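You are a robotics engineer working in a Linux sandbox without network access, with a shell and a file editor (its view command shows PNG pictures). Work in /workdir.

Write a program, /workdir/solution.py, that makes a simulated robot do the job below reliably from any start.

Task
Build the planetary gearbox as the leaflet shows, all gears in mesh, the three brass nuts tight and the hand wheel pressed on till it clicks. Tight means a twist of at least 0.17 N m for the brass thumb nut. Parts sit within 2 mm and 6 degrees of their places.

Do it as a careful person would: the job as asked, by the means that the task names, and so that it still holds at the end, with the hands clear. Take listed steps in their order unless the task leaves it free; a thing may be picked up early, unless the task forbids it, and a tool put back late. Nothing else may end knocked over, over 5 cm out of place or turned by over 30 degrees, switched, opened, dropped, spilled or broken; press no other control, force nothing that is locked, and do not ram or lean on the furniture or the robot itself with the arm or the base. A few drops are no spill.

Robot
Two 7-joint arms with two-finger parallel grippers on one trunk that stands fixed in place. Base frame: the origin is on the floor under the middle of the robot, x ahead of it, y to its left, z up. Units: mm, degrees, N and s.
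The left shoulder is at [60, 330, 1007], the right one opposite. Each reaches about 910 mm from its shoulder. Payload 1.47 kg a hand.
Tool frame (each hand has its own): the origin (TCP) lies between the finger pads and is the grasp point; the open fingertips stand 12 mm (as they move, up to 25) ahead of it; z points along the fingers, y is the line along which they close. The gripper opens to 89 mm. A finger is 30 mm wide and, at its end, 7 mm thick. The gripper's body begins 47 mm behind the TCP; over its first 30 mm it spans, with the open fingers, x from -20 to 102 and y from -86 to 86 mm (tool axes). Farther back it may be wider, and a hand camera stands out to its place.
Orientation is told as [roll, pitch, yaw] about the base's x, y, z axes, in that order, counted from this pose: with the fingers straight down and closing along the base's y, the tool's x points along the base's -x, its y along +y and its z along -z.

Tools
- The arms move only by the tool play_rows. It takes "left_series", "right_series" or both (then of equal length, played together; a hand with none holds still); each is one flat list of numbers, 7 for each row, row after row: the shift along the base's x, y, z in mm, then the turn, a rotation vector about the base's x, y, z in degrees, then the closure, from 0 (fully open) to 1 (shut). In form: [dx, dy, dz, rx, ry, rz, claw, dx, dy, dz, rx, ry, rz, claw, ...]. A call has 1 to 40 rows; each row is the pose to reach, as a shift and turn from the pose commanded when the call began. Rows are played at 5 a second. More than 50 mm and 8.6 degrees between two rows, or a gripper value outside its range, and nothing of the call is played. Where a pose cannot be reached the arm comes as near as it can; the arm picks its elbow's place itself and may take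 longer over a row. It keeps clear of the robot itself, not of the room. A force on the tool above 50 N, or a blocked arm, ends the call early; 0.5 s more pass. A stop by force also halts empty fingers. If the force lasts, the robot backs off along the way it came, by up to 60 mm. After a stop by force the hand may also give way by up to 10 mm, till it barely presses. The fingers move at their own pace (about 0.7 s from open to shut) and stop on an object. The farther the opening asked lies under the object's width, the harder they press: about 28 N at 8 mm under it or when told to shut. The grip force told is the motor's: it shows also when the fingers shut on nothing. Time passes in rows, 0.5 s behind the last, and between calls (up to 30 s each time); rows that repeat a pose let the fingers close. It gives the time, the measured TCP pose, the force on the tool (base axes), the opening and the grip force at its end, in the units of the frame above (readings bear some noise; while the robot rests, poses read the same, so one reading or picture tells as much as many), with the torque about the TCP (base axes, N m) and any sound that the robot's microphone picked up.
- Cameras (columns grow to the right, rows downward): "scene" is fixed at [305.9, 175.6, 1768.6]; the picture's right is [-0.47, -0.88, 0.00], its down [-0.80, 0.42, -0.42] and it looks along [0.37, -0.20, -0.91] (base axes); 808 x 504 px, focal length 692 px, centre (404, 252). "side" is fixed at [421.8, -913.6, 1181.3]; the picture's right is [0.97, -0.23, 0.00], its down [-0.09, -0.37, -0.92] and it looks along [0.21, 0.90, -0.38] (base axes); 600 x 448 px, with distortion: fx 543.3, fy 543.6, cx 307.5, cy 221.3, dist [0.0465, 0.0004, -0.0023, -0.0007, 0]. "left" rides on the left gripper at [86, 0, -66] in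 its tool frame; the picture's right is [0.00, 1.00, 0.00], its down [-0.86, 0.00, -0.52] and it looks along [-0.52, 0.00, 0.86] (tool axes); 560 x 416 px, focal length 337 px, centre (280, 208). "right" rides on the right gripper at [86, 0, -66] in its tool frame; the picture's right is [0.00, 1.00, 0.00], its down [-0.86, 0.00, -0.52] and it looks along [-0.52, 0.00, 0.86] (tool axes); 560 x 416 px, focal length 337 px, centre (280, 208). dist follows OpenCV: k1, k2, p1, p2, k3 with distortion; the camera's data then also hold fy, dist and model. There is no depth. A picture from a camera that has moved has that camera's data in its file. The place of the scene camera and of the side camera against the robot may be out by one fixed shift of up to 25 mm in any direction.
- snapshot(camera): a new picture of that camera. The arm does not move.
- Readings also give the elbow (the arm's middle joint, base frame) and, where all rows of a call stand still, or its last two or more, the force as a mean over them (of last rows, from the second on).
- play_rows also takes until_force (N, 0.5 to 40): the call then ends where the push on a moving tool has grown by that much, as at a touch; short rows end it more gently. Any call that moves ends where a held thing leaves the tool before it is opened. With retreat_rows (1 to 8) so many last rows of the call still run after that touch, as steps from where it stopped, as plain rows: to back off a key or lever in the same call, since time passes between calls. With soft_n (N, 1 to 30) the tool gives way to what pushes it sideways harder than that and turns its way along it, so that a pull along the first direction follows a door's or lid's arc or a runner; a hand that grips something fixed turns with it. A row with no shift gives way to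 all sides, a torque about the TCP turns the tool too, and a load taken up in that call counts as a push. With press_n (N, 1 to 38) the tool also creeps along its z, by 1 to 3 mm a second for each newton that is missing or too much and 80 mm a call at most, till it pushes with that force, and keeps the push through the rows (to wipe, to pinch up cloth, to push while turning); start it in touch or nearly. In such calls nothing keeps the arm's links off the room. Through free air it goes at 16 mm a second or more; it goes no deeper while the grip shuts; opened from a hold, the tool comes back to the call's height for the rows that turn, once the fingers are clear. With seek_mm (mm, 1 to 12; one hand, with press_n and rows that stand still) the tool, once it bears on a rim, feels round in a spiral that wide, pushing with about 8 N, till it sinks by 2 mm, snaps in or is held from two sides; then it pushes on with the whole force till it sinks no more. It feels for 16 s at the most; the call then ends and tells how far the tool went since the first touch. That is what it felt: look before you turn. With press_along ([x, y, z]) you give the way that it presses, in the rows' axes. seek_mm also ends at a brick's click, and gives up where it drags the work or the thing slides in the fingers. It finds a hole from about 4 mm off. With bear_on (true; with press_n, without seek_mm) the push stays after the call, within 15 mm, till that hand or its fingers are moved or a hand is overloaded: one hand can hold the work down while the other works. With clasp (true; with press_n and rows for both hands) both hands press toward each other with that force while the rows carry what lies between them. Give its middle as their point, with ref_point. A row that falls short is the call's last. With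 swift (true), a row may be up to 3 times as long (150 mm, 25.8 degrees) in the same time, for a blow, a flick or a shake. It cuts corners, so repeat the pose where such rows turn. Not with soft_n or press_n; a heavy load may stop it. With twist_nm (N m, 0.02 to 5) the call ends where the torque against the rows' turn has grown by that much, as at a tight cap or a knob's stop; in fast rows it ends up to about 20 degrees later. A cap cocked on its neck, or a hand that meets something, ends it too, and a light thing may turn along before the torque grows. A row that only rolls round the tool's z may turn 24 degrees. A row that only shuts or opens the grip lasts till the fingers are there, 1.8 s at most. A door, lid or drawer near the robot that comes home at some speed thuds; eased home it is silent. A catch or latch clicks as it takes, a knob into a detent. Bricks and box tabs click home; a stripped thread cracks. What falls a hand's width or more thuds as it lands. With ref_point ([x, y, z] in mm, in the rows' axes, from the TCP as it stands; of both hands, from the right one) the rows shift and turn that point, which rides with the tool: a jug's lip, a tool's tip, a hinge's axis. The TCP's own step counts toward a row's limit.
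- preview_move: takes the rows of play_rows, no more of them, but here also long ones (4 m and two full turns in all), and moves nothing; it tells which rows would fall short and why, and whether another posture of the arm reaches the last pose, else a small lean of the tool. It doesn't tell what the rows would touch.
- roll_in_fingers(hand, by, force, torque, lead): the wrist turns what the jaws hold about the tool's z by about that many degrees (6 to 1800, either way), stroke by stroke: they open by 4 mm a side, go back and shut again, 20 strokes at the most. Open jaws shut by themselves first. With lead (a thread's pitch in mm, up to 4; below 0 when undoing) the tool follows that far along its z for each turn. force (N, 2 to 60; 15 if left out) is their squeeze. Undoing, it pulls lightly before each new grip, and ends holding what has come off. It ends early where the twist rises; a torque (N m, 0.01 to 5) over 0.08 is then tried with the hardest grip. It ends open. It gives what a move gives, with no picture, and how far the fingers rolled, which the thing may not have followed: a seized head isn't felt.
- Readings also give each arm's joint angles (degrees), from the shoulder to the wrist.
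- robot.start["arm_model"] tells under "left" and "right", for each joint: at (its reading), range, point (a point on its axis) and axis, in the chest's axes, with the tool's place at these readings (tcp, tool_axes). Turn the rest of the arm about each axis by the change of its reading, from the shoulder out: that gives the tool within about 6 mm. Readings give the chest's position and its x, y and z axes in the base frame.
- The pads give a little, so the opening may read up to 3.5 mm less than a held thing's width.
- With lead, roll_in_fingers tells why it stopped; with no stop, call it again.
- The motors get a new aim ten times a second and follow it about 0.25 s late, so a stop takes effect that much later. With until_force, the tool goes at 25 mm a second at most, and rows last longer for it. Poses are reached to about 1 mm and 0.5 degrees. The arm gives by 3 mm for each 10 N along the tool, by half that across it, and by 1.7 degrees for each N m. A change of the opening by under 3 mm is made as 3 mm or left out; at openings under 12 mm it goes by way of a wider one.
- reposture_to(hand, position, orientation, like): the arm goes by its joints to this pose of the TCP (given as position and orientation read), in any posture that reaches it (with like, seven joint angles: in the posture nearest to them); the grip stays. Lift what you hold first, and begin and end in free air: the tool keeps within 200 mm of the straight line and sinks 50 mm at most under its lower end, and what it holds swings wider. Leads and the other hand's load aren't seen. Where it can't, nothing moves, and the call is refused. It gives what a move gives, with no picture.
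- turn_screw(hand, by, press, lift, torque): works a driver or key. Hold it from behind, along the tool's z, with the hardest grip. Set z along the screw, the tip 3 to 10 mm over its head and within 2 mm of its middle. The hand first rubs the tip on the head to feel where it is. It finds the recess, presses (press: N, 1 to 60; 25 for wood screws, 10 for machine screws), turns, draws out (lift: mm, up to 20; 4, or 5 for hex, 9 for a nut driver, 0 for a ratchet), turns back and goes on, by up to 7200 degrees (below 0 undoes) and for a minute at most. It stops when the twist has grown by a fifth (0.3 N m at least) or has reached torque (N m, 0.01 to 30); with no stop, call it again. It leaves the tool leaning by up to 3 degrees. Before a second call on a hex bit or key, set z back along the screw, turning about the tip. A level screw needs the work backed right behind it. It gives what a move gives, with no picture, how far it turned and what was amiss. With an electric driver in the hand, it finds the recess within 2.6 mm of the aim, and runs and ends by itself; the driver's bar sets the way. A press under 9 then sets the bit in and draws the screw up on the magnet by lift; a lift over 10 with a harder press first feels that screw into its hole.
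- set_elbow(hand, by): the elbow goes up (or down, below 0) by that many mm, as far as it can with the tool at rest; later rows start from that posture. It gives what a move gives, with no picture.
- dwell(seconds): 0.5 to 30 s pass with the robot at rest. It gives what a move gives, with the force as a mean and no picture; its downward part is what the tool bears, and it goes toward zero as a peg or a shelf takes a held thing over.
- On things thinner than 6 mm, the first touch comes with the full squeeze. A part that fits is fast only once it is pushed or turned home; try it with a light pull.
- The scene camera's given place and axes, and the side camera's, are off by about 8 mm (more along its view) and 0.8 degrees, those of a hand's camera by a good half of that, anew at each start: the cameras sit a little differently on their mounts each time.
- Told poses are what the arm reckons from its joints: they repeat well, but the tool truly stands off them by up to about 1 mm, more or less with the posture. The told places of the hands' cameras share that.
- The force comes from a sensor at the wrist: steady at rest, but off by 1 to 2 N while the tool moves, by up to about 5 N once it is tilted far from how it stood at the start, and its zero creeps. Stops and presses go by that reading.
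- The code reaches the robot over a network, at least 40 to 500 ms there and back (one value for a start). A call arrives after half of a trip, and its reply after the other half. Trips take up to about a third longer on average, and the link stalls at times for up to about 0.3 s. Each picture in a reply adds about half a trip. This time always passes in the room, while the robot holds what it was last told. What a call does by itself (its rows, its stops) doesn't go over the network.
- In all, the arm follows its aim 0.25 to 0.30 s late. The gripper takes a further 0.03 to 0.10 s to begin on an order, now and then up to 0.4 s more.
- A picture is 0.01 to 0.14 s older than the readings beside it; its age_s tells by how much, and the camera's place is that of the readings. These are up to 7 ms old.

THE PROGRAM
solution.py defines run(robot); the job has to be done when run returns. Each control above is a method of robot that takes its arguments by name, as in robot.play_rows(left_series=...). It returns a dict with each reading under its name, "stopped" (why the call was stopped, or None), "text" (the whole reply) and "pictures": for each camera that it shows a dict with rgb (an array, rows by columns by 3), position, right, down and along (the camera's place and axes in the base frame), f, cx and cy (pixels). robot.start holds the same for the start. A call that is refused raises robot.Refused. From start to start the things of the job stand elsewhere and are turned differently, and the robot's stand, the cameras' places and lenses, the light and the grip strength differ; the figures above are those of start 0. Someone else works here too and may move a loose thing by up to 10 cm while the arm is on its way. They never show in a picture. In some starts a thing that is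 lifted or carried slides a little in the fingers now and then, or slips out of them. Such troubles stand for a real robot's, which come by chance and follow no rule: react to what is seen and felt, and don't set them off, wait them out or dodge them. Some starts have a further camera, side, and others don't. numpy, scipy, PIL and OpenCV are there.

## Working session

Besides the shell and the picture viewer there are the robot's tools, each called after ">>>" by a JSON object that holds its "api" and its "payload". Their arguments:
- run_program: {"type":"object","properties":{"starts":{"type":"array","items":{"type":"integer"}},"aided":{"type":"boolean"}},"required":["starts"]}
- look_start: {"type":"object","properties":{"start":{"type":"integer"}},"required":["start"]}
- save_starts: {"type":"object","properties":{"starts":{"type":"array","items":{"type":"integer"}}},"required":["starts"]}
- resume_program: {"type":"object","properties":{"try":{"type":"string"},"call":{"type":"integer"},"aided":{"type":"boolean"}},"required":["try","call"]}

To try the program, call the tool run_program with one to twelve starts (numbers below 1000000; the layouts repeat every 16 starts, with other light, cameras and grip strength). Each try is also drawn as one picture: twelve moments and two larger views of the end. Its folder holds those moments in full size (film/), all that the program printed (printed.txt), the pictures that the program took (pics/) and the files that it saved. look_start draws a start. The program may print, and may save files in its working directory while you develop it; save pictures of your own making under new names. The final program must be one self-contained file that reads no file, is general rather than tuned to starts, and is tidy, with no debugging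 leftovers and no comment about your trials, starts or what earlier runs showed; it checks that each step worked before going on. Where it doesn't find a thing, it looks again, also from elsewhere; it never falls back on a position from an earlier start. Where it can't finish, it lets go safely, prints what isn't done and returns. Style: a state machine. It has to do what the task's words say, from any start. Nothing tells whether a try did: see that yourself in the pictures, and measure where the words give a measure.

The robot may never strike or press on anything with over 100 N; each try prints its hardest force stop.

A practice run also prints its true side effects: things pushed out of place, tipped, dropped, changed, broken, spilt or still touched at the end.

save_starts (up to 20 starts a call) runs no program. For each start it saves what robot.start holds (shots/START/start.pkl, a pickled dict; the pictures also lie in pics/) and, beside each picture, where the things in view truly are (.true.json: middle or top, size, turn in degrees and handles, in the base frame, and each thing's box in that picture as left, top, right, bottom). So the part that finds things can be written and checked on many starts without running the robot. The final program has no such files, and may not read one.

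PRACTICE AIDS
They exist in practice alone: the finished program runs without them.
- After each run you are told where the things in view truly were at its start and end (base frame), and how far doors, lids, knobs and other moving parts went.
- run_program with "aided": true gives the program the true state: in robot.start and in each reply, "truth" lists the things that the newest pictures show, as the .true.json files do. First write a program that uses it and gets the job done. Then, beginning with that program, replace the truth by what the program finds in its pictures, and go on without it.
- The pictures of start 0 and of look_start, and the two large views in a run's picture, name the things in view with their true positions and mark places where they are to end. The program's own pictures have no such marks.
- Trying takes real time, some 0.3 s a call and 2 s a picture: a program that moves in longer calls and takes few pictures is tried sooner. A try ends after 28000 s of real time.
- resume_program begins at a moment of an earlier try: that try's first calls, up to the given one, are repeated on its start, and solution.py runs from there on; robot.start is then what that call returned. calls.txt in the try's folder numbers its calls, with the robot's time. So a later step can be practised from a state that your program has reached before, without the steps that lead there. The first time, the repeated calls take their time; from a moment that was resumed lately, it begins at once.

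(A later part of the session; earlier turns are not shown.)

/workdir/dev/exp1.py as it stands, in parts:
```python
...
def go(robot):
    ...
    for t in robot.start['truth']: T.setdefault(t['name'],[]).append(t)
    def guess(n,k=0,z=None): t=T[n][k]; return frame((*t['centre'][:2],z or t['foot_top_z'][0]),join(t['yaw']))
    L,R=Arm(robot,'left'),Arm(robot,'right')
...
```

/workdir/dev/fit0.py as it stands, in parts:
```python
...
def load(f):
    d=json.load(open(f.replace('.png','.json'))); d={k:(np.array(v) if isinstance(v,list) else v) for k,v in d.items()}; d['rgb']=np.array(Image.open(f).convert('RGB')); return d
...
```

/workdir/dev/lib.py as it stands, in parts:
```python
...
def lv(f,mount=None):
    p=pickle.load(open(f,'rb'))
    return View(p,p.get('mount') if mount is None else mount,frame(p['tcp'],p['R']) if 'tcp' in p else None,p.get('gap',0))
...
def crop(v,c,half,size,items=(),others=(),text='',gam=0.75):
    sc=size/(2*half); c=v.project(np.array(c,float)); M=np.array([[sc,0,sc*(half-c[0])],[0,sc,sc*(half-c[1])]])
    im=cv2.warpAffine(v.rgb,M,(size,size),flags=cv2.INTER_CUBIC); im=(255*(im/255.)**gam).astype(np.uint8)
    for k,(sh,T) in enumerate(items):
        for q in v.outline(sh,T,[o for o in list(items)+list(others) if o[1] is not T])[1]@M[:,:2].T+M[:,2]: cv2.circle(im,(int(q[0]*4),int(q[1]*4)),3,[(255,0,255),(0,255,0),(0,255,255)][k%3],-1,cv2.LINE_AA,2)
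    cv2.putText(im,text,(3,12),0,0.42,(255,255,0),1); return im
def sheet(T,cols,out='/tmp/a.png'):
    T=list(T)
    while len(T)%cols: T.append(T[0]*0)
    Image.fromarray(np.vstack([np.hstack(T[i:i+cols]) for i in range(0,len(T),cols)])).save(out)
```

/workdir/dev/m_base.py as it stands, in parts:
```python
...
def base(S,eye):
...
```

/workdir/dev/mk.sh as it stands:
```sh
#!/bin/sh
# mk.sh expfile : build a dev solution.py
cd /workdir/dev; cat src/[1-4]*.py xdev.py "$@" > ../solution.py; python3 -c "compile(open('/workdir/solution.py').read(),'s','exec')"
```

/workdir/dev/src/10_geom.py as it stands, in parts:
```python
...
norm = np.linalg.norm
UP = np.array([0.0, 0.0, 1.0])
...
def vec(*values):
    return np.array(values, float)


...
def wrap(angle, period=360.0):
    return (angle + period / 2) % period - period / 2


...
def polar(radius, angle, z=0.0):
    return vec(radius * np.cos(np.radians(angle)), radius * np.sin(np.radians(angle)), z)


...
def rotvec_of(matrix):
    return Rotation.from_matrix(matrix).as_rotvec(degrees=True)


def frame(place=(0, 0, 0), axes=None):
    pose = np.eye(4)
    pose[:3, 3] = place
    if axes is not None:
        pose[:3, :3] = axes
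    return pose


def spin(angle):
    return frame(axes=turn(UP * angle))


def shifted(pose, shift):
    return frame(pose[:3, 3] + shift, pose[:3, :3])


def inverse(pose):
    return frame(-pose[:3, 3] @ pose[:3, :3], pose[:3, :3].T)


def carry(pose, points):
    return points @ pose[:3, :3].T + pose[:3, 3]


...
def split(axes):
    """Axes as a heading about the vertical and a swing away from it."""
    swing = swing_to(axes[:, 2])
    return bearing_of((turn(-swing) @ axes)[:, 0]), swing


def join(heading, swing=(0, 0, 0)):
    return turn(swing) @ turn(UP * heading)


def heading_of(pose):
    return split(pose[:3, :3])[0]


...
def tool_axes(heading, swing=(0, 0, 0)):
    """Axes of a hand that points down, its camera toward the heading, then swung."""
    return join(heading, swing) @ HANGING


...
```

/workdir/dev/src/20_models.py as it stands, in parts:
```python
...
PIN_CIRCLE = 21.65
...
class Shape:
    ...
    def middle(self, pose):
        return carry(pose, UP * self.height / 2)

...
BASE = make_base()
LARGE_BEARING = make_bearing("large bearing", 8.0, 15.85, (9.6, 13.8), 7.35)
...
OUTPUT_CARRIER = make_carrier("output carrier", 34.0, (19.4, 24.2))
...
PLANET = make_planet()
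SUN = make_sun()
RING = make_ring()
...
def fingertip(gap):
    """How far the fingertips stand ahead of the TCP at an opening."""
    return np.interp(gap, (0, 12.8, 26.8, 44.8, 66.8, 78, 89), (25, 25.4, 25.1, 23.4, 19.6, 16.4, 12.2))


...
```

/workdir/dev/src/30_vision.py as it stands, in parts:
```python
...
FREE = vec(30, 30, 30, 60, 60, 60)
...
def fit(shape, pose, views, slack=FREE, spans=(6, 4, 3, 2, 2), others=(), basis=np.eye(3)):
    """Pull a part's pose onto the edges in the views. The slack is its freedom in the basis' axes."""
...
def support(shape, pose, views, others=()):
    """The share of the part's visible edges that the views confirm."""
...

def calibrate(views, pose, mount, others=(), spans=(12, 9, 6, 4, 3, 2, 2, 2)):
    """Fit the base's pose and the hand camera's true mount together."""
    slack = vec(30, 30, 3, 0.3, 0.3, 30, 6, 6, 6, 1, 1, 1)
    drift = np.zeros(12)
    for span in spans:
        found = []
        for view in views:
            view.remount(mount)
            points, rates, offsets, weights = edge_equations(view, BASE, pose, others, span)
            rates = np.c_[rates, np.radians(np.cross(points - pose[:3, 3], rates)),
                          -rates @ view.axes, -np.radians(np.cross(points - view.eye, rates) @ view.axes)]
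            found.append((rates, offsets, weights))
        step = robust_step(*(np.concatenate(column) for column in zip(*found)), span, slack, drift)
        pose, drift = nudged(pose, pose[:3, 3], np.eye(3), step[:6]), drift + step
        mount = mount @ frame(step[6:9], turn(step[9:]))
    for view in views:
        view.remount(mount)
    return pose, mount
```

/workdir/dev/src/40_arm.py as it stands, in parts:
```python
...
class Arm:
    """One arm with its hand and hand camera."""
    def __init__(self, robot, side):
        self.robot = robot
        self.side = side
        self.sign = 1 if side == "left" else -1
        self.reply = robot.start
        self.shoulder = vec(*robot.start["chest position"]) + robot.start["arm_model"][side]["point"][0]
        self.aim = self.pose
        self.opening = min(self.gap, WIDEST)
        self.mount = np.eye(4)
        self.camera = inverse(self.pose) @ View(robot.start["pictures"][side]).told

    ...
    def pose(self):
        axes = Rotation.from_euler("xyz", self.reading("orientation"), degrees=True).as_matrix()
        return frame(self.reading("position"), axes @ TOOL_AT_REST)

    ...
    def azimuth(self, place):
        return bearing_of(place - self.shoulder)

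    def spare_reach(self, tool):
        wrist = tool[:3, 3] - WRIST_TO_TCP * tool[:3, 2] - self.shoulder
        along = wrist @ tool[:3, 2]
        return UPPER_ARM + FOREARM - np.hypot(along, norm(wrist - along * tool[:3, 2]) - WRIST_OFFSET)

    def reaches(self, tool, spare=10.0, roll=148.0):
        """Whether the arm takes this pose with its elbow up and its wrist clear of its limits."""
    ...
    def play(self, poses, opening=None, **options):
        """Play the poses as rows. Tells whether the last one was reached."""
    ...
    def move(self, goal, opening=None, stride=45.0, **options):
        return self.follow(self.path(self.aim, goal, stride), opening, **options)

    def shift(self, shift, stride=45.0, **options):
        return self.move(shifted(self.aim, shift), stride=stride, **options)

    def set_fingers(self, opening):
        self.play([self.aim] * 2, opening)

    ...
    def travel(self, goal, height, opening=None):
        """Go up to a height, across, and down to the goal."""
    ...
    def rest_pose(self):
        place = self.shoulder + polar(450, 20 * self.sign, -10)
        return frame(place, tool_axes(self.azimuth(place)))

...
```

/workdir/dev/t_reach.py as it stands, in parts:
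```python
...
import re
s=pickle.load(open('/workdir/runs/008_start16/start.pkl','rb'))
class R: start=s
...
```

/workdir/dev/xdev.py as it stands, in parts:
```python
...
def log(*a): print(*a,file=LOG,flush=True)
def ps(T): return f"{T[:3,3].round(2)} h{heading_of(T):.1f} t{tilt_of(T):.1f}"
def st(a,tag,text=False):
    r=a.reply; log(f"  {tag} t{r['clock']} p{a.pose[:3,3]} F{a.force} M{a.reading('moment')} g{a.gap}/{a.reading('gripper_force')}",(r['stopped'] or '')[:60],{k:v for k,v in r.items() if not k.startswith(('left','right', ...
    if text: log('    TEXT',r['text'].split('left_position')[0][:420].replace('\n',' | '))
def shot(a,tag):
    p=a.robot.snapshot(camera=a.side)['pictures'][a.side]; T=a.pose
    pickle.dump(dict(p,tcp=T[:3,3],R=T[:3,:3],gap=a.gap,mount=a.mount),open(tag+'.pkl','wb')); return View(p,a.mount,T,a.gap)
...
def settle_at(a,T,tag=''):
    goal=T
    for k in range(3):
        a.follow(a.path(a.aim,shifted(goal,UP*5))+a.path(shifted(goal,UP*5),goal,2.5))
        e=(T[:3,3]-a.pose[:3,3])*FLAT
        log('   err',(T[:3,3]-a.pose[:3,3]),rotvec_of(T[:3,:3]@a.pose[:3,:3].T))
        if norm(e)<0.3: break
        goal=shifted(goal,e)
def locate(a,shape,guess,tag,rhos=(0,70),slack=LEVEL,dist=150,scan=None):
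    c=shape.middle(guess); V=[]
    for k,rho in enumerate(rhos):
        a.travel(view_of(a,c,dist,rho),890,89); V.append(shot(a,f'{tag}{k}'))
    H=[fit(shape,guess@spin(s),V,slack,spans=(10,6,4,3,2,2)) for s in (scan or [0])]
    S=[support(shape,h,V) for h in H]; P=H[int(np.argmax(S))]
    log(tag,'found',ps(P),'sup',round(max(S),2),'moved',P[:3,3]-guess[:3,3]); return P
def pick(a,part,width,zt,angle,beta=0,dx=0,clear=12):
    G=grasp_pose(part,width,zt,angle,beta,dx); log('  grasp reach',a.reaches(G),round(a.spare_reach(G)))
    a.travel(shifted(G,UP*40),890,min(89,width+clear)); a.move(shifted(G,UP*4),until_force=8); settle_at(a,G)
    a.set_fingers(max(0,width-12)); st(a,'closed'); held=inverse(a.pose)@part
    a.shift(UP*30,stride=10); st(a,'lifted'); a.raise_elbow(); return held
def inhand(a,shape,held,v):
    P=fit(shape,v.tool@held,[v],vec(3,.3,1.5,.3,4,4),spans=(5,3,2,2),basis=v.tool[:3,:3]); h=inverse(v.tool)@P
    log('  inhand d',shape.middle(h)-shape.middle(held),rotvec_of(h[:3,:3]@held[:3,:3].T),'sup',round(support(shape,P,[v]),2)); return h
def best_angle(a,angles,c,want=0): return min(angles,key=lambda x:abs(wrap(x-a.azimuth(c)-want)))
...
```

```bash
cd /workdir && cut -c1-330 runs/009_start0/log.txt
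```

```text
  rest t3.8 p[482.6 483.8 997.1] F[0.1 0.1 0. ] M[0.0, 0.02, 0.0] g88.8/0.2  
[-16.2, -4.8, -3.7, 117.3, -0.3, 67.6, 0.3]
  rest t7.8 p[ 482.6 -483.4  997. ] F[-0.1  0.3  0.1] M[-0.05, -0.02, 0.0] g88.8/0.1  
[-12.5, -4.8, -7.2, 117.3, -0.7, 67.6, 0.6]
left [716.05 -70.27 754.29] h-0.3 t0.1 [-0.13  3.55 -3.14] [ 0.57 -0.58  0.53]
  touch t38.6 p[640.9 130.  778.9] F[0.2 0.  0.3] M[-0.02, -0.01, 0.0] g0.0/22.8 stopped in row 12 (left hand): the force on the tool changed 
    TEXT clock: 38.6 | 
  still t40.0 p[640.9 130.  778.9] F[-0.6  0.2  0.8] M[-0.01, -0.01, 0.0] g0.0/22.9  
  more t41.2 p[641.1 130.  778.9] F[-1.3  0.6  3.2] M[0.0, 0.06, 0.01] g0.0/22.9  
  more t42.5 p[641.  130.  778.9] F[-1.4  0.5  5.7] M[0.0, 0.1, 0.0] g0.0/22.8  
right [716.01 -69.46 756.  ] h-0.5 t0.2 [ 0.46 -2.77 -2.03] [-0.07 -0.48 -0.04]
  touch t75.3 p[ 590.1 -119.9  779.4] F[-0.7  0.   0.3] M[0.01, -0.11, 0.0] g0.0/22.6 stopped in row 11 (right hand): the force on the tool change 
    TEXT clock: 75.3 | 
  still t76.7 p[ 590.1 -119.9  779.4] F[-0.7  0.1  0.1] M[-0.01, -0.11, 0.0] g0.0/22.6  
  more t78.0 p[ 590.3 -119.8  779.4] F[-2.  -0.6  3.8] M[-0.03, 0.01, 0.0] g0.0/22.2  
  more t79.2 p[ 590.3 -119.8  779.4] F[-4.3 -1.8  7.8] M[-0.05, 0.11, 0.01] g0.0/22.7  
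sun found [603.   -22.59 755.08] h127.4 t0.1 sup 0.71 moved [ 1.    0.41 -0.92]
  grasp reach True 99
   err [-0.53  0.06  0.02] [-0.05  0.07  0.  ]
   err [0.47 0.06 0.32] [-0.05  0.07  0.  ]
   err [-0.63  0.06  0.22] [-0.05  0.07  0.  ]
  closed t110.6 p[603.7 -22.9 805. ] F[-0.4  0.2 -0.1] M[-0.02, -0.08, -0.01] g7.6/27.7  
  lifted t112.2 p[602.9 -23.  835.3] F[-0.4  0.1 -0.4] M[-0.01, -0.07, -0.01] g7.6/28.4  
  inhand d [-0.32 -0.59 -0.12] [-0.07 -0.5  -2.28] sup 0.49
  put t117.9 p[ 588.5 -173.4  804.5] F[-0.4  0.   0.4] M[0.01, -0.09, -0.01] g7.6/27.9 stopped in row 6 (right hand): the force on the tool changed 
  put dz -0.37814342918272814
True 40.31854437586583
  atbase t128.9 p[716.2 -69.7 797.6] F[-0.1  0.   0. ] M[0.02, -0.02, 0.01] g88.8/0.1  
  closed t130.6 p[716.2 -69.9 798.1] F[-1.2 -2.4  0.3] M[0.29, -0.13, 0.08] g80.8/27.9  
  lifted t132.5 p[715.2 -69.7 804.2] F[ -1.3  -0.1 -11.1] M[-0.01, -0.15, 0.01] g80.8/27.6  
  carried t136.0 p[621.6  -8.8 808.4] F[-0.4  0.2 -9.9] M[-0.02, -0.08, 0.01] g80.8/28.0  
  down t138.5 p[621.5  -8.9 797.9] F[-2.6 -2.6 -2.7] M[0.25, -0.05, 0.01] g80.8/28.0  
  up t146.5 p[620.9  -9.1 884.6] F[-0.3  0.1 -0.2] M[0.0, -0.05, 0.0] g88.8/0.1  
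base found [621.02  -8.97 755.62] h-0.4 t0.3 sup 0.81 moved [ 0.01  0.49 -0.37]
baseL found [620.72 -10.05 753.63] h-0.3 t0.2 sup 0.77 moved [-0.33  0.22 -0.65]
```

```bash
cd /workdir/dev && python3 - <<'E'
s=open('src/30_vision.py').read()
s=s.replace('''def calibrate(views, pose, mount, others=(), spans=(12, 9, 6, 4, 3, 2, 2, 2)):
    """Fit the base's pose and the hand camera's true mount together."""
    slack = vec(30, 30, 3, 0.3, 0.3, 30, 6, 6, 6, 1, 1, 1)
''','''def calibrate(views, pose, mount, others=(), spans=(12, 9, 6, 4, 3, 2, 2, 2)):
    """Fit the base's place on its level and the hand camera's true mount together."""
    slack = vec(30, 30, 0.001, 0.001, 0.001, 30, 6, 6, 6, 1, 1, 1)
''')
open('src/30_vision.py','w').write(s)
E
cat > mkstate.py <<'E'
from lib import *
import base64
d='/workdir/runs/009_start0'; S={}
for side,z in (('left',754.1),('right',754.6)):
    V=[lv(f'{d}/cal{side}{k}.pkl',np.eye(4)) for k in range(4)]
    P,m=calibrate(V,frame((715,-70,z)),np.eye(4)); print(ps(P),m[:3,3],rotvec_of(m[:3,:3]),support(BASE,P,V))
    V=[lv(f'{d}/base{"L" if side=="left" else ""}{k}.pkl',m) for k in range(2)]
    P=fit(BASE,frame((621,-9,z)),V); print(ps(P)); S[side]=(m.tolist(),z,P.tolist())
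s=pickle.load(open('/workdir/shots/0/start.pkl','rb'))
S['start']={k:v for k,v in s.items() if k in('arm_model','chest position')}; S['truth']=pickle.load(open('/workdir/runs/008_start16/start.pkl','rb'))['truth']
S['truth']=[{k:t[k] for k in('name','centre','yaw','foot_top_z')} for t in S['truth']]
open('state0.py','w').write('STATE='+repr(S)+'\n')
V=[lv(f'{d}/sun{k}.pkl',np.array(S['right'][0])) for k in '01h']
P=fit(SUN,frame((603,-22.6,754.6),join(127)),V[:2]); print(ps(P),support(SUN,P,V[:2]))
Q=fit(SUN,shifted(P,UP*30),V[2:],vec(3,.3,1.5,.3,4,4),basis=V[2].tool[:3,:3]); print(ps(inverse(V[2].tool)@Q))
sheet([crop(v,SUN.middle(T),70,400,[(SUN,T)]) for v,T in zip(V,(P,P,Q))],3)
E
python3 mkstate.py
cat >> xdev.py <<'E'
def resume(robot):
    for k,v in STATE['start'].items(): robot.start.setdefault(k,v)
    if 'left' not in robot.start.get('pictures',{}) or 'right' not in robot.start['pictures']:
        robot.start['pictures']={c:robot.snapshot(camera=c)['pictures'][c] for c in ('left','right')}
    A=Arm(robot,'left'),Arm(robot,'right')
    for a in A: a.mount=np.array(STATE[a.side][0]); a.level=STATE[a.side][1]; a.base=np.array(STATE[a.side][2])
    T={}
    for t in STATE['truth']: T.setdefault(t['name'],[]).append(t)
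    def guess(a,n,k=0): t=T[n][k]; return frame((*t['centre'][:2],(754 if t['foot_top_z'][0]>745 else 740)+a.level-754),join(t['yaw']))
    return (*A,guess)
def seat(a,shape,held,rel,entry,tag,ref=None,others=(),force=6,deep=3):
    """rel: target in base frame, or function of a view"""
    P=a.base@rel; G=P@inverse(held); log(tag,'seat reach',a.reaches(G),round(a.spare_reach(G)))
    a.travel(shifted(G,UP*(entry+8)),905+shape.height*0); v=shot(a,tag+'_hov')
    held=inhand(a,shape,held,v); B=fit(BASE,a.base,[v],vec(3,3,.05,.02,.02,2),spans=(4,3,2,2),others=[(shape,v.tool@held)]+[(s,a.base@r) for s,r in others]); log('  base',ps(B),round(support(BASE,B,[v],[(shape,v.tool@held)]+[(s,a.base@r) for s,r in others]),2))
    P=B@rel; G=P@inverse(held); settle_at(a,shifted(G,UP*(entry+1.5)))
    a.shift(-UP*(entry+1.5+deep),stride=1.5,until_force=force); st(a,'down'); log('  rel now',ps(inverse(B)@a.pose@held),'want',ps(rel)); a.B=B
    return held
def push(a,z,rel_xy,gap,heading,force=20):
    G=frame(carry(a.base,vec(*rel_xy,z+fingertip(gap)+4)),tool_axes(heading)); a.move(shifted(G,UP*10),gap); a.move(G)
    a.shift(-UP*20,stride=1.5,until_force=force); st(a,'push'); log('  tip z',a.pose[2,3]-fingertip(a.gap)-a.level)
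E
cat > exp2.py <<'E'
def run(robot):
    try: go(robot)
    except Exception: log(traceback.format_exc()); print('EXC')
def go(robot):
    L,R,guess=resume(robot); a=R
    for k in range(3):
        P=locate(a,LARGE_BEARING,guess(a,'large bearing'),'lb'); t=[t for t in robot.snapshot(camera='scene')['truth'] if t['name']=='large bearing'][0]; log(t['centre'])
        if norm(P[:2,3]-t['centre'][:2])<4: break
        [x for x in STATE['truth'] if x['name']=='large bearing'][0].update(t)
    P[:3,:3]=np.eye(3); held=pick(a,P,31.7,3.5,0)
    held=seat(a,LARGE_BEARING,held,frame((0,0,27.2)),8,'lb'); a.set_fingers(40); a.shift(UP*30); shot(a,'lb_rel')
    push(a,40,(0,0),14,0,force=8); a.shift(-UP*12,stride=1.5,until_force=20); st(a,'push2'); a.shift(UP*40); shot(a,'lb_pushed')
    g=guess(a,'output carrier'); P=locate(a,OUTPUT_CARRIER,g,'oc',slack=FREE,dist=170)
    ang=best_angle(a,[heading_of(P)+60*k for k in range(6)],P[:3,3])-heading_of(P)
    held=pick(a,P,58.1,18.5,ang,beta=16); held=inhand(a,OUTPUT_CARRIER,held,shot(a,'och'))
    h=best_angle(a,[120*k+ang for k in range(3)],a.base[:3,3])-ang
    held=seat(a,OUTPUT_CARRIER,held,frame((0,0,16.3),join(h)),19,'oc'); a.set_fingers(66); a.shift(UP*50); shot(a,'oc_rel')
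    push(a,45,(0,0),0,0,force=8); a.shift(-UP*12,stride=1.5,until_force=20); st(a,'push2'); a.shift(UP*60); a.travel(a.rest_pose(),950)
    a=L; done=[]
    for i,k in enumerate((5,1,4)):
        C=locate(a,OUTPUT_CARRIER,a.base@frame((0,0,16.3)),f'car{i}',slack=vec(2,2,2,.1,.1,30),scan=(-10,0,10)); crel=inverse(a.base)@C; log('  carrier rel',ps(crel))
        P=locate(a,PLANET,guess(a,'planet gear',k),f'pl{i}',scan=(0,10,20))
        ang=best_angle(a,[heading_of(P)+15+30*k for k in range(12)],P[:3,3])-heading_of(P); held=pick(a,P,24.3,2,ang)
        th=heading_of(crel)+120*i; phi=-2*th+15; th_tool=best_angle(a,[th,th+180],a.base[:3,3])
        h=min([phi+30*k for k in range(-40,40)],key=lambda h:abs(h+ang-th_tool)); rel=frame(polar(PIN_CIRCLE,th,40.5),join(h))
        held=seat(a,PLANET,held,rel,10,f'pl{i}',others=[(OUTPUT_CARRIER,crel)]+done); a.set_fingers(30); a.shift(UP*50); shot(a,f'pl{i}_rel'); done.append((PLANET,rel))
    for k,(s,r) in enumerate(done): Q=locate(a,PLANET,a.base@r,f'chk{k}',slack=vec(2,2,2,.1,.1,30)); log('   rel',ps(inverse(a.base)@Q),'want',ps(r))
    g=guess(a,'ring gear',1); g=g@spin(90)@frame((-6.5,0,0)); P=locate(a,RING,g,'ring',dist=190)
    k=int(np.argmin([abs(wrap(heading_of(P)+60*k-a.azimuth(P[:3,3]))) for k in range(6)])); ang=60*k
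    held=pick(a,P,80.8,5,ang,beta=6,dx=4 if k%2 else -4)
    h=best_angle(a,[120*k+ang for k in range(3)],a.base[:3,3])-ang
    held=seat(a,RING,held,frame((0,0,35.2),join(h)),50,'ring',others=done,force=8); shot(a,'ring_down')
E
./mk.sh state0.py exp2.py
```

```text
[716.05 -70.28 754.1 ] h-0.2 t0.0 [-0.19  3.43 -2.95] [ 0.56 -0.57  0.5 ] 0.7794627278587971
[620.7  -10.05 753.44] h-0.3 t0.2
[716.06 -69.46 754.6 ] h-0.3 t0.0 [ 0.38 -3.56 -0.88] [-0.14 -0.44 -0.2 ] 0.7200252577208427
[620.98  -9.05 754.46] h-0.2 t0.2
[602.99 -22.56 753.56] h127.6 t0.4 0.7349288620531295
[-0.92 -0.14 51.3 ] h31.1 t179.7
```

View /tmp/a.png

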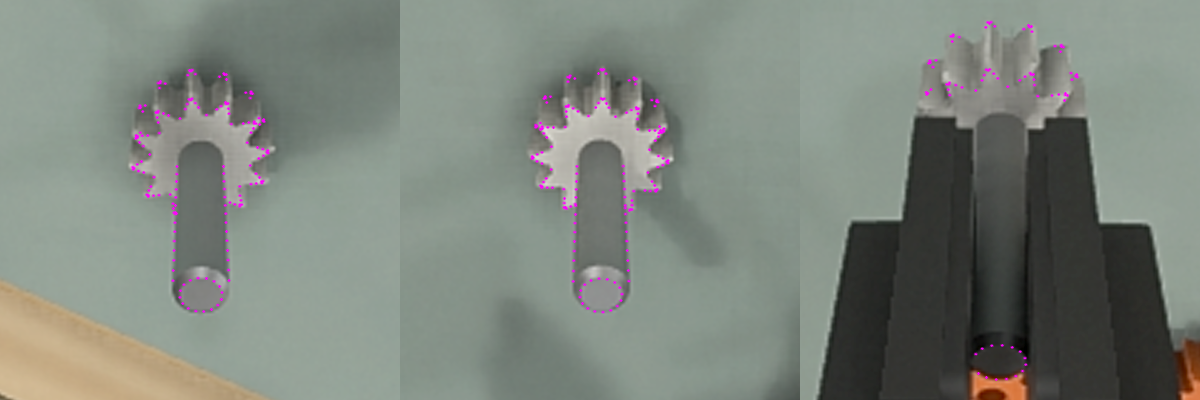

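>>> {"api": "resume_program", "payload": {"try": "009_start0", "call": 68, "aided": true}}

```text
start 0: the program ran to its end; ended at 484 s after 153 calls; force stops 4, the hardest at 66 N; side effects: gb ring is still touched; picture: runs/010_start0/film.png
truly, at the start (base frame, mm): gearbox base middle [715.0, -70.0, 796.0], turned -90.0 degrees; large bearing middle [638.0, -250.0, 758.0], turned -5.0 degrees; output carrier middle [812.0, -235.0, 771.0], turned -98.0 degrees; middle carrier middle [775.0, -430.0, 754.0], turned -84.0 degrees; planet gear middle [553.0, 82.0, 759.0], turned -173.0 degrees; planet gear middle [663.0, 179.0, 759.0], turned 100.0 degrees; planet gear middle [530.0, 135.0, 745.0], turned 161.0 degrees; planet gear middle [623.0, 272.0, 745.0], turned -153.0 degrees; planet gear middle [581.0, 228.0, 759.0], turned 10.0 degrees; planet gear middle [604.0, 80.0, 759.0], turned -5.0 degrees; ring gear middle [762.0, 293.0, 756.0], turned -24.0 degrees; ring gear middle [750.0, 130.0, 763.0], turned -1.0 degrees; input sun gear middle [602.0, -23.0, 778.0], turned 128.0 degrees; gearbox cover middle [785.0, -328.0, 761.0], turned -90.0 degrees; small bearing middle [748.0, -192.0, 757.0], turned -41.0 degrees; shaft spacer middle [658.0, -204.0, 759.0], turned -68.0 degrees
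truly, at the end (base frame, mm): gearbox base middle [616.0, -12.0, 796.0], turned -91.0 degrees; large bearing middle [616.0, -12.0, 787.0], turned 5.0 degrees; output carrier middle [616.0, -12.0, 790.0], turned -117.0 degrees; middle carrier middle [775.0, -430.0, 754.0], turned -84.0 degrees; planet gear middle [553.0, 82.0, 759.0], turned -173.0 degrees; planet gear middle [621.0, 8.0, 802.0], turned 84.0 degrees; planet gear middle [530.0, 135.0, 745.0], turned 161.0 degrees; planet gear middle [623.0, 272.0, 745.0], turned -153.0 degrees; planet gear middle [615.0, -26.0, 808.0], turned -110.0 degrees; planet gear middle [863.0, -48.0, 745.0], turned -67.0 degrees; ring gear middle [762.0, 293.0, 756.0], turned -24.0 degrees; ring gear middle [616.0, -4.0, 848.0], turned 31.0 degrees; input sun gear middle [588.0, -174.0, 778.0], turned 127.0 degrees; gearbox cover middle [785.0, -328.0, 761.0], turned -90.0 degrees; small bearing middle [748.0, -192.0, 757.0], turned -41.0 degrees; shaft spacer middle [658.0, -204.0, 759.0], turned -68.0 degrees
```

```bash
cd /workdir; grep -v '^   err' runs/010_start0/log.txt | cut -c1-200
```

```text
lb found [ 639.15 -249.82  753.94] h-6.2 t0.0 sup 0.8 moved [ 1.15  0.18 -0.66]
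[638.0, -250.0, 758.0]
  grasp reach True 140
  closed t197.0 p[ 639.1 -249.7  782.6] F[-0.1  0.   0.8] M[0.0, -0.06, 0.0] g31.6/27.4  
  lifted t198.7 p[ 639.3 -250.4  812.1] F[-0.3  0.1 -0.3] M[0.0, -0.05, -0.01] g31.6/28.0  
lb seat reach True 78
  inhand d [-0.58 -0.12 -0.18] [-0.02 -1.05 -0.08] sup 0.75
  base [620.91  -9.4  754.49] h-0.3 t0.2 0.73
  down t210.1 p[620.4 -10.1 816.9] F[-2.2 -0.6  4.7] M[-0.11, -0.05, -0.01] g31.6/27.2 stopped in row 6 (right hand): the force on the tool passed  {'stops so far': '1, the hardest at 50 N'}
  rel now [-0.53 -0.35 33.94] h0.4 t0.5 want [ 0.   0.  27.2] h0.0 t0.0
  push t221.4 p[621.   -8.2 817.5] F[-0.5  0.1  1.5] M[-0.02, -0.04, 0.0] g13.6/0.0 stopped in row 10 (right hand): the force on the tool change {'stops so far': '2, the hardest at 50 N'}
  tip z 37.51714285714286
  push2 t224.2 p[621.2  -7.8 817.5] F[-7.4 -4.  17.8] M[-0.2, 0.22, 0.0] g14.0/1.2  {'stops so far': '2, the hardest at 50 N'}
oc found [ 812.67 -233.73  754.12] h-98.0 t3.9 sup 0.76 moved [ 0.67  1.27 -0.48]
  grasp reach True 28
  closed t249.0 p[ 808.7 -236.8  795.7] F[-1.2  1.3  2. ] M[0.16, -0.14, -0.01] g57.6/27.5  {'stops so far': '2, the hardest at 50 N'}
  lifted t250.9 p[ 808.7 -238.2  824.6] F[-1.2 -0.2 -0.3] M[0.06, -0.2, 0.03] g57.6/27.8  {'stops so far': '2, the hardest at 50 N'}
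  inhand d [ 0.9  -1.51 -0.38] [-0.21 -2.42  1.74] sup 0.58
oc seat reach True 150
  inhand d [-0.81 -0.18  0.57] [ 0.03 -3.57 -1.14] sup 0.6
  base [620.83  -9.8  754.47] h-0.2 t0.2 0.84
  down t264.2 p[613.7 -10.1 835.3] F[ 4.4  1.2 -1. ] M[-0.01, -0.16, 0.05] g57.6/28.2 stopped in row 5 (right hand): the force on the tool changed {'stops so far': '2, the hardest at 50 N'}
  rel now [ 1.04  0.31 39.86] h-120.1 t0.3 want [ 0.   0.  16.3] h-120.0 t0.0
  push t280.9 p[619.5  -8.9 822.7] F[-0.9 -0.1  1.5] M[-0.02, -0.12, 0.0] g0.0/23.0 stopped in row 9 (right hand): the force on the tool changed {'stops so far': '2, the hardest at 50 N'}
  tip z 43.10000000000002
  push2 t283.6 p[619.1  -8.8 822.5] F[-7.8 -4.2 17.7] M[-0.07, 0.14, 0.03] g0.0/22.0  {'stops so far': '2, the hardest at 50 N'}
car0 found [615.79 -12.05 771.47] h5.8 t0.2 sup 0.74 moved [-4.92 -2.05  1.73]
  carrier rel [-4.91 -2.08 18.02] h6.1 t0.0
pl0 found [604.68  79.93 753.43] h-5.4 t0.0 sup 0.72 moved [ 0.68 -0.07 -0.67]
  grasp reach True 125
  closed t320.7 p[597.   88.  779.8] F[-0.5 -1.2  2. ] M[-0.1, -0.02, -0.03] g24.0/27.8  {'stops so far': '4, the hardest at 66 N'}
  lifted t322.6 p[596.7  88.5 809.3] F[0.  0.2 0.5] M[-0.04, -0.02, -0.01] g24.0/27.7  {'stops so far': '4, the hardest at 66 N'}
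pl0 seat reach True 57
  inhand d [ 1.34  0.48 -0.93] [ 0.03 -2.16  1.3 ] sup 0.24
  base [620.01 -10.31 753.44] h-0.5 t0.2 0.23
  down t333.6 p[629.   -6.5 832.1] F[0.1 0.2 1.5] M[-0.05, -0.01, 0.0] g24.0/27.9 stopped in row 5 (left hand): the force on the tool changed  {'stops so far': '4, the hardest at 66 N'}
  rel now [22.04  2.51 53.63] h32.8 t0.2 want [21.53  2.28 40.5 ] h32.9 t0.0
car1 found [616.24 -12.59 771.69] h5.0 t0.2 sup 0.71 moved [-4.47 -2.58  1.94]
  carrier rel [-4.46 -2.61 18.23] h5.3 t0.0
pl1 found [664.   178.8  753.95] h129.9 t0.0 sup 0.73 moved [ 1.   -0.2  -0.15]
  grasp reach True 102
  closed t366.9 p[664.1 178.7 781.2] F[-0.1  0.3  0.3] M[-0.03, -0.04, -0.01] g24.0/27.9  {'stops so far': '4, the hardest at 66 N'}
  lifted t368.7 p[663.6 178.8 811.1] F[0.  0.2 0. ] M[-0.03, -0.01, -0.01] g24.0/27.6  {'stops so far': '4, the hardest at 66 N'}
pl1 seat reach True 86
  inhand d [-0.17  0.21 -0.14] [0.01 0.87 0.  ] sup 0.7
  base [621.32 -10.68 753.44] h-1.7 t0.2 0.19
  down t379.9 p[610.2   6.4 833.8] F[0.2 0.4 0.7] M[-0.05, -0.02, -0.01] g24.0/27.9 stopped in row 5 (left hand): the force on the tool changed  {'stops so far': '4, the hardest at 66 N'}
  rel now [-12.23  16.69  53.3 ] h94.8 t0.3 want [-12.51  17.67  40.5 ] h94.4 t0.0
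car2 found [615.95 -12.29 771.59] h0.8 t0.2 sup 0.64 moved [-4.76 -2.29  1.85]
  carrier rel [-4.75 -2.31 18.14] h1.1 t0.0
pl2 found [581.69 227.94 753.62] h39.4 t0.0 sup 0.76 moved [ 0.69 -0.06 -0.48]
  grasp reach True 193
  closed t412.4 p[581.7 228.1 780.7] F[0.  0.4 0.5] M[-0.06, 0.0, -0.01] g24.0/28.2  {'stops so far': '4, the hardest at 66 N'}
  lifted t414.1 p[581.3 228.3 810.5] F[-0.1  0.4  0.2] M[-0.07, -0.03, -0.01] g24.0/27.5  {'stops so far': '4, the hardest at 66 N'}
pl2 seat reach True 65
  inhand d [-0.65  0.69  0.31] [ 0.07 -0.04 -0.07] sup 0.73
  base [620.44 -10.7  753.44] h0.5 t0.2 0.19
  down t425.2 p[610.9 -30.1 833.7] F[-0.4 -0.1  2. ] M[-0.01, -0.02, -0.01] g24.0/27.9 stopped in row 5 (left hand): the force on the tool changed  {'stops so far': '4, the hardest at 66 N'}
  rel now [ -9.99 -18.5   52.81] h-77.5 t0.4 want [-10.46 -18.95  40.5 ] h-77.2 t0.0
chk0 found [642.41  -6.61 793.63] h35.3 t0.2 sup 0.2 moved [ 0.15  1.13 -0.3 ]
   rel [21.67  3.41 40.21] h35.6 t0.0 want [21.53  2.28 40.5 ] h32.9 t0.0
chk1 found [607.03   8.8  790.87] h89.3 t0.2 sup 0.24 moved [-1.27  1.   -3.02]
   rel [-13.78  18.68  37.48] h89.5 t0.0 want [-12.51  17.67  40.5 ] h94.4 t0.0
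chk2 found [610.6  -29.55 794.63] h-74.6 t0.2 sup 0.28 moved [ 0.42 -0.72  0.63]
   rel [-10.04 -19.67  41.12] h-74.3 t0.0 want [-10.46 -18.95  40.5 ] h-77.2 t0.0
ring found [750.69 122.63 753.56] h88.3 t0.1 sup 0.76 moved [ 0.81  0.13 -0.54]
  grasp reach True 26
  closed t473.2 p[752.5 121.3 773.8] F[-0.7  0.5  1.1] M[0.0, -0.07, 0.0] g81.6/28.1  {'stops so far': '4, the hardest at 66 N'}
  lifted t474.9 p[752.1 122.  803. ] F[ 0.   0.3 -0.5] M[-0.04, 0.01, -0.02] g81.6/27.5  {'stops so far': '4, the hardest at 66 N'}
ring seat reach True 88
  inhand d [ 0.83  0.28 -1.58] [-0.01  0.1   0.04] sup 0.55
  base [621.01  -9.66 753.44] h0.4 t0.2 0.17
  down t483.4 p[622.8  -9.  858.7] F[-0.5  0.5  1.3] M[-0.04, -0.05, 0.01] g81.6/27.8 stopped in row 6 (left hand): the force on the tool changed  {'stops so far': '4, the hardest at 66 N'}
  rel now [ 0.14  0.22 86.68] h120.2 t0.1 want [ 0.   0.  35.2] h120.0 t0.0
```

```bash
cd /workdir && sed -n 1,52p runs/010_start0/log.txt | grep -n 'err\|down\|seat' | cut -c1-120; sed -n 69,125p runs/010_start0/calls.txt | paste -sd' ' | cut -c1-1800; cd dev; python3 - <<'E'
from lib import *
d='/workdir/runs/010_start0/'
sheet([crop(lv(d+n+'.pkl'),(620,-10,795),95,380,text=n) for n in ('lb_hov','lb_rel','lb_pushed','oc_hov','oc_rel','car00','car01','pl1_hov')],4)
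E
```

```text
4:   err [-0.85 -0.02  0.28] [-0.2  0.1 -0.1]
5:   err [ 0.65 -0.42  0.28] [-0.2 -0.  -0.1]
6:   err [-0.05 -0.22 -0.42] [-0.2  0.1 -0.1]
9:lb seat reach True 78
12:   err [-0.35 -0.21  0.07] [-0.47 -0.1  -0.37]
13:   err [-0.35 -0.31 -0.43] [-0.47 -0.1  -0.37]
14:   err [ 0.25  0.39 -0.23] [-0.47 -0.1  -0.37]
15:  down t210.1 p[620.4 -10.1 816.9] F[-2.2 -0.6  4.7] M[-0.11, -0.05, -0.01] g31.6/27.2 stopped in row 6 (right hand):
22:   err [-0.98 -0.54 -1.05] [0.06 0.19 0.08]
23:   err [ 0.02  0.56 -1.25] [0.09 0.1  0.08]
24:   err [ 0.02 -0.74 -0.75] [0.09 0.1  0.08]
28:oc seat reach True 150
31:   err [-1.43 -0.4  -2.23] [ 0.22 -0.1   0.09]
32:   err [-1.03 -0.1  -3.63] [-0.06 -0.    0.08]
33:   err [-0.13  0.1  -5.03] [0.04 0.1  0.12]
34:  down t264.2 p[613.7 -10.1 835.3] F[ 4.4  1.2 -1. ] M[-0.01, -0.16, 0.05] g57.6/28.2 stopped in row 5 (right hand): 
43:   err [ -2.42   1.62 -21.42] [3.34 1.38 1.86]
44:   err [ -3.02   3.32 -22.52] [3.8  1.21 1.57]
45:   err [ 7.38 -8.78  1.68] [-0.24 -0.66 -0.2 ]
48:pl0 seat reach True 57
51:   err [-0.59 -0.1  -2.06] [ 0.08  0.07 -0.02]
52:   err [ 0.71  0.7  -1.66] [ 0.12 -0.03  0.08]
69 172.0 s snapshot 70 172.8 s snapshot 71 176.8 s play_rows 72 177.3 s snapshot 73 181.4 s play_rows 74 181.9 s snapshot 75 182.7 s snapshot 76 187.0 s play_rows 77 189.5 s play_rows 78 191.9 s play_rows 79 193.6 s play_rows 80 195.2 s play_rows 81 197.0 s play_rows 82 198.7 s play_rows 83 202.2 s play_rows 84 202.7 s snapshot 85 204.6 s play_rows 86 206.3 s play_rows 87 207.9 s play_rows 88 210.1 s play_rows 89 212.2 s play_rows 90 214.2 s play_rows 91 214.7 s snapshot 92 217.0 s play_rows 93 218.2 s play_rows 94 221.4 s play_rows 95 224.2 s play_rows 96 225.5 s play_rows 97 226.1 s snapshot 98 230.2 s play_rows 99 230.7 s snapshot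 100 235.2 s play_rows 101 235.7 s snapshot 102 239.4 s play_rows 103 242.1 s play_rows 104 243.8 s play_rows 105 245.4 s play_rows 106 247.1 s play_rows 107 249.0 s play_rows 108 250.9 s play_rows 109 251.4 s snapshot 110 255.7 s play_rows 111 256.2 s snapshot 112 258.9 s play_rows 113 260.6 s play_rows 114 262.2 s play_rows 115 264.2 s play_rows 116 271.0 s play_rows 117 272.6 s play_rows 118 273.2 s snapshot 119 276.0 s play_rows 120 278.0 s play_rows 121 280.9 s play_rows 122 283.6 s play_rows 123 285.1 s play_rows 124 289.8 s play_rows 125 293.5 s play_rows
```

View /tmp/a.png

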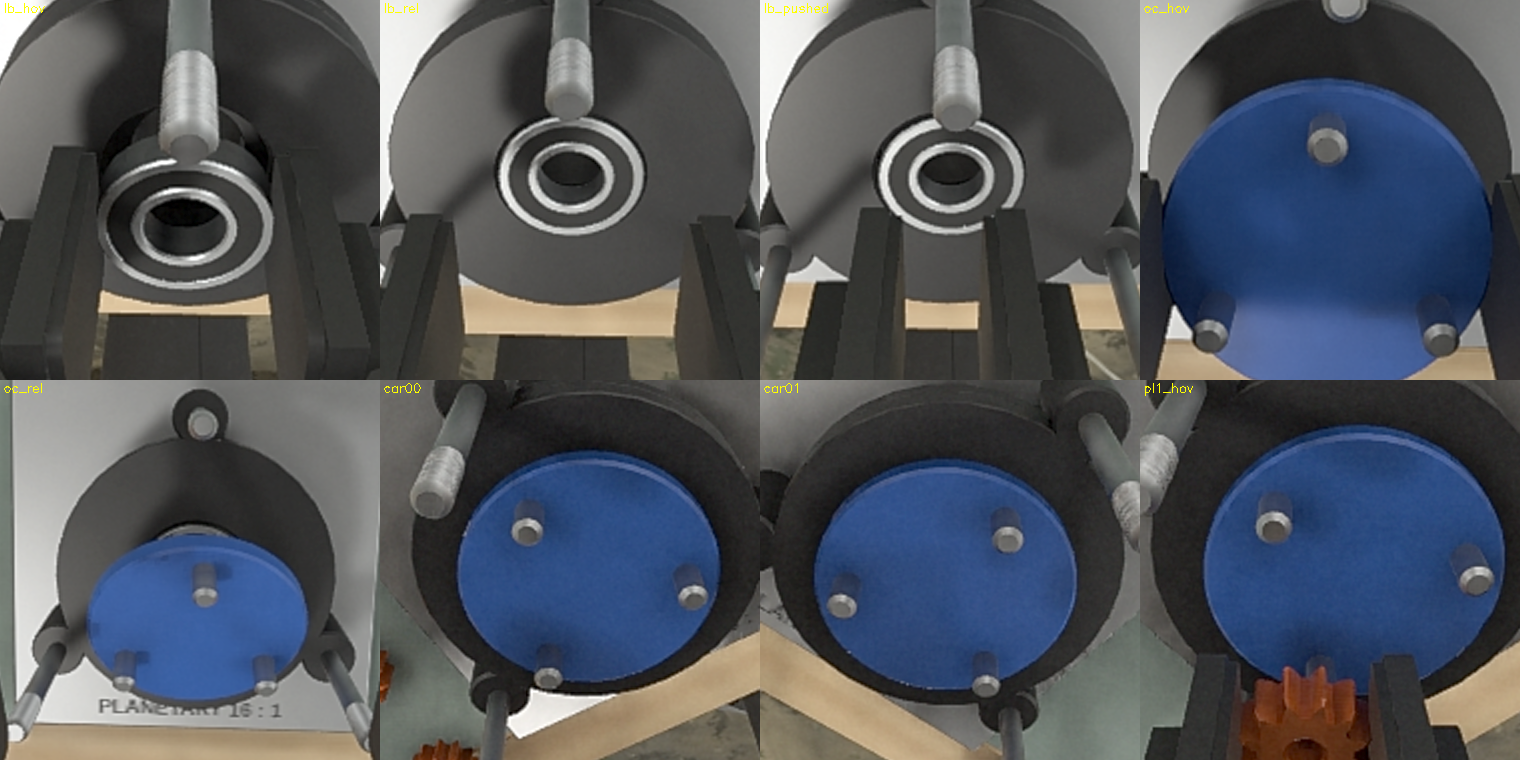

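```bash
cd /workdir/dev && cat > exp3.py <<'E'
def run(robot):
    try: go(robot)
    except Exception: log(traceback.format_exc()); print('EXC')
def go(robot):
    L,R,guess=resume(robot); a=R; a.opening=19.7; st(a,'start')
    a.shift(-UP*12.5,stride=1.5,until_force=6); st(a,'down'); log(a.reply['stopped']); log(a.reply['text'][-700:])
    a.set_fingers(40); st(a,'open'); log(a.reply['stopped'])
    a.shift(UP*30); st(a,'up'); log(a.reply['stopped'])
    G=frame(carry(a.base,vec(0,0,40+25.4+4)),tool_axes(0)); a.move(shifted(G,UP*10),14); st(a,'m1'); a.move(G); st(a,'m2')
    for k,(stride,f) in enumerate(((1.5,8),(0.5,3),(3,3),(5,10),(1.5,25))):
        a.shift(-UP*(20 if stride>1 else 10),stride=stride,until_force=f); st(a,f'push{stride},{f}'); log(a.reply['stopped']); a.move(G)
    for n in (5,15,30):
        a.move(shifted(G,-UP*5)); a.play([a.aim]*8,press_n=n); st(a,f'press{n}'); log(a.reply['text'].split('clock')[0][:300]); a.play([a.aim]*2); st(a,'after'); a.move(G); st(a,'back')
E
./mk.sh state0.py exp3.py
```

```text
(no output)
```

>>> {"api": "resume_program", "payload": {"try": "010_start0", "call": 87}}

```text
start 0: the program ran to its end; ended at 260 s after 29 calls; force stops 1, the hardest at 50 N; side effects: gb big bearing is still touched; picture: runs/011_start0/film.png
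truly, at the start (base frame, mm): gearbox base middle [715.0, -70.0, 796.0], turned -90.0 degrees; large bearing middle [638.0, -250.0, 758.0], turned -5.0 degrees; output carrier middle [812.0, -235.0, 771.0], turned -98.0 degrees; middle carrier middle [775.0, -430.0, 754.0], turned -84.0 degrees; planet gear middle [553.0, 82.0, 759.0], turned -173.0 degrees; planet gear middle [663.0, 179.0, 759.0], turned 100.0 degrees; planet gear middle [530.0, 135.0, 745.0], turned 161.0 degrees; planet gear middle [623.0, 272.0, 745.0], turned -153.0 degrees; planet gear middle [581.0, 228.0, 759.0], turned 10.0 degrees; planet gear middle [604.0, 80.0, 759.0], turned -5.0 degrees; ring gear middle [762.0, 293.0, 756.0], turned -24.0 degrees; ring gear middle [750.0, 130.0, 763.0], turned -1.0 degrees; input sun gear middle [602.0, -23.0, 778.0], turned 128.0 degrees; gearbox cover middle [785.0, -328.0, 761.0], turned -90.0 degrees; small bearing middle [748.0, -192.0, 757.0], turned -41.0 degrees; shaft spacer middle [658.0, -204.0, 759.0], turned -68.0 degrees
truly, at the end (base frame, mm): gearbox base middle [620.0, -10.0, 796.0], turned -90.0 degrees; large bearing middle [621.0, -10.0, 787.0], turned -8.0 degrees; output carrier middle [812.0, -235.0, 771.0], turned -98.0 degrees; middle carrier middle [775.0, -430.0, 754.0], turned -84.0 degrees; planet gear middle [553.0, 82.0, 759.0], turned -173.0 degrees; planet gear middle [663.0, 179.0, 759.0], turned 100.0 degrees; planet gear middle [530.0, 135.0, 745.0], turned 161.0 degrees; planet gear middle [623.0, 272.0, 745.0], turned -153.0 degrees; planet gear middle [581.0, 228.0, 759.0], turned 10.0 degrees; planet gear middle [604.0, 80.0, 759.0], turned -5.0 degrees; ring gear middle [762.0, 293.0, 756.0], turned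 -24.0 degrees; ring gear middle [750.0, 130.0, 763.0], turned -1.0 degrees; input sun gear middle [588.0, -174.0, 778.0], turned 127.0 degrees; gearbox cover middle [785.0, -328.0, 761.0], turned -90.0 degrees; small bearing middle [748.0, -192.0, 757.0], turned -41.0 degrees; shaft spacer middle [658.0, -204.0, 759.0], turned -68.0 degrees
```

```bash
cd /workdir && cut -c1-420 $(ls -d runs/011*)/log.txt
```

```text
  start t207.9 p[620.8 -10.1 819.7] F[-0.4 -0.2 -0.3] M[0.05, -0.06, 0.01] g31.6/28.0  {'arm_model': {'left': {'at': [51.7, -18.66, -13.89, 112.2, -4.35, 85.91, -141.14], 'range': [[-175.0, 175.0], [-116.0, 118.0], [-175.0, 175.0], [-3.0, 181.0], [-175.0, 175.0], [-95.0, 178.0], [-175.0, 175.0]], 'point': [[60.0, 330.0, 0.0], [60.0, 330.0, 0.0], [1.9, 403.6, 277.6], [41.7, 373.5, 293.9], [315.9, 160.5, 346.9], [315.9
  down t211.5 p[620.4  -9.1 818.2] F[0.  0.3 0.2] M[0.01, -0.02, 0.03] g31.6/27.7 stopped in row 5 (right hand): the force on the tool passed  {'stops so far': '1, the hardest at 50 N'}
stopped in row 5 (right hand): the force on the tool passed its limit at 50 N (the readings are from after the stop); the commanded pose is now the measured one
elbow: [83.1, 347.3, 1303.0]
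right_position: [620.4, -9.1, 818.2]
right_orientation: [-0.8, 1.1, -179.9]
right_wrist_force: [0.0, 0.3, 0.2]
right_moment: [0.01, -0.02, 0.03]
right_finger_gap: 31.6
right_gripper_force: 27.7
right_joint angles: [16.2, 43.9, 18.6, 81.0, -15.3, 56.2, 38.1]
right_elbow: [284.9, -247.0, 1183.8]
right joints allow a turn about the tool's z of: [160.0, -230.0]
chest position: [-0.1, 0.1, 1007.1]
chest axes: [[1.0, 0.0, 0.0002], [0.0, 1.0, -0.0001], [-0.0002, 0.0001, 1.0]]
stops so far: 1, the hardest at 50 N
stopped in row 5 (right hand): the force on the tool passed its limit at 50 N (the readings are from after the stop); the commanded pose is now the measured one
  open t213.1 p[620.7  -9.9 817.3] F[-0.6  0.   0. ] M[0.01, -0.09, 0.0] g39.6/0.0  {'stops so far': '1, the hardest at 50 N'}
None
  up t214.5 p[620.9 -10.2 847.2] F[-0.4  0.1  0.1] M[0.0, -0.07, 0.01] g39.6/0.0  {'stops so far': '1, the hardest at 50 N'}
None
  m1 t216.3 p[621.5  -9.6 832.7] F[-0.4  0.3  0.2] M[-0.03, -0.07, 0.0] g13.6/0.1  {'stops so far': '1, the hardest at 50 N'}
  m2 t217.6 p[621.4 -10.1 823.6] F[-0.3  0.1  0. ] M[0.01, -0.06, 0.0] g13.6/0.1  {'stops so far': '1, the hardest at 50 N'}
  push1.5,8 t220.3 p[621.5  -9.6 817.5] F[-0.5  0.2  1. ] M[-0.01, -0.08, 0.0] g13.6/0.1 stopped in row 9 (right hand): the force on the tool changed {'stops so far': '1, the hardest at 50 N'}
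stopped in row 9 (right hand): the force on the tool changed by as much as was asked; the commanded pose now lies on the row's line, as far along as the tool got
  push0.5,3 t226.4 p[620.5  -9.8 817.5] F[-0.7  0.3  0.6] M[-0.04, -0.09, 0.0] g13.6/0.0 stopped in row 18 (right hand): the force on the tool change {'stops so far': '1, the hardest at 50 N'}
stopped in row 18 (right hand): the force on the tool changed by as much as was asked; the commanded pose now lies on the row's line, as far along as the tool got
  push3,3 t229.6 p[620.5  -8.8 817.3] F[-0.3 -0.3  0.8] M[0.04, -0.02, 0.01] g13.6/0.1 stopped in row 5 (right hand): the force on the tool changed {'stops so far': '1, the hardest at 50 N'}
stopped in row 5 (right hand): the force on the tool changed by as much as was asked; the commanded pose now lies on the row's line, as far along as the tool got
  push5,10 t232.8 p[621.6  -9.1 817.6] F[-0.8  0.2  1.1] M[-0.04, -0.13, 0.0] g13.6/0.1 stopped in row 4 (right hand): the force on the tool changed {'stops so far': '1, the hardest at 50 N'}
stopped in row 4 (right hand): the force on the tool changed by as much as was asked; the commanded pose now lies on the row's line, as far along as the tool got
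  push1.5,25 t237.9 p[620.5  -8.8 817.4] F[-9.1 -4.9 20.9] M[-0.22, 0.23, 0.0] g14.4/1.6  {'stops so far': '1, the hardest at 50 N'}
None
  press5 t243.2 p[620.6  -9.2 817.5] F[-2.5  0.2  4.9] M[0.03, 0.0, 0.0] g13.6/0.1  {'stops so far': '1, the hardest at 50 N'}

  after t244.7 p[620.6  -9.2 817.5] F[-2.7  0.1  5.1] M[0.04, -0.02, 0.0] g13.6/0.1  {'stops so far': '1, the hardest at 50 N'}
  back t246.3 p[620.6  -9.6 820.9] F[-1.   0.   0.3] M[0.01, -0.15, -0.01] g13.6/0.1  {'stops so far': '1, the hardest at 50 N'}
  press15 t250.3 p[621.2  -8.9 817.4] F[-6.8 -3.2 15.3] M[-0.09, 0.01, 0.0] g14.0/0.7  {'stops so far': '1, the hardest at 50 N'}

  after t251.8 p[621.2  -8.9 817.4] F[-6.6 -3.1 15.2] M[-0.1, 0.03, -0.01] g14.0/1.3  {'stops so far': '1, the hardest at 50 N'}
  back t253.0 p[621.3  -9.4 817.5] F[-1.1  0.2  5.7] M[0.09, -0.14, 0.01] g13.6/0.4  {'stops so far': '1, the hardest at 50 N'}
  press30 t257.5 p[621.9  -5.6 817.3] F[-11.4  -3.5  28.7] M[-0.3, 0.14, -0.05] g14.0/0.6  {'stops so far': '1, the hardest at 50 N'}

  after t258.9 p[621.9  -5.6 817.3] F[-11.4  -3.5  28.6] M[-0.3, 0.14, -0.04] g14.0/0.7  {'stops so far': '1, the hardest at 50 N'}
  back t260.2 p[621.7  -7.4 817.4] F[-0.9  4.  16.3] M[0.14, -0.04, -0.04] g14.4/1.3  {'stops so far': '1, the hardest at 50 N'}
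```

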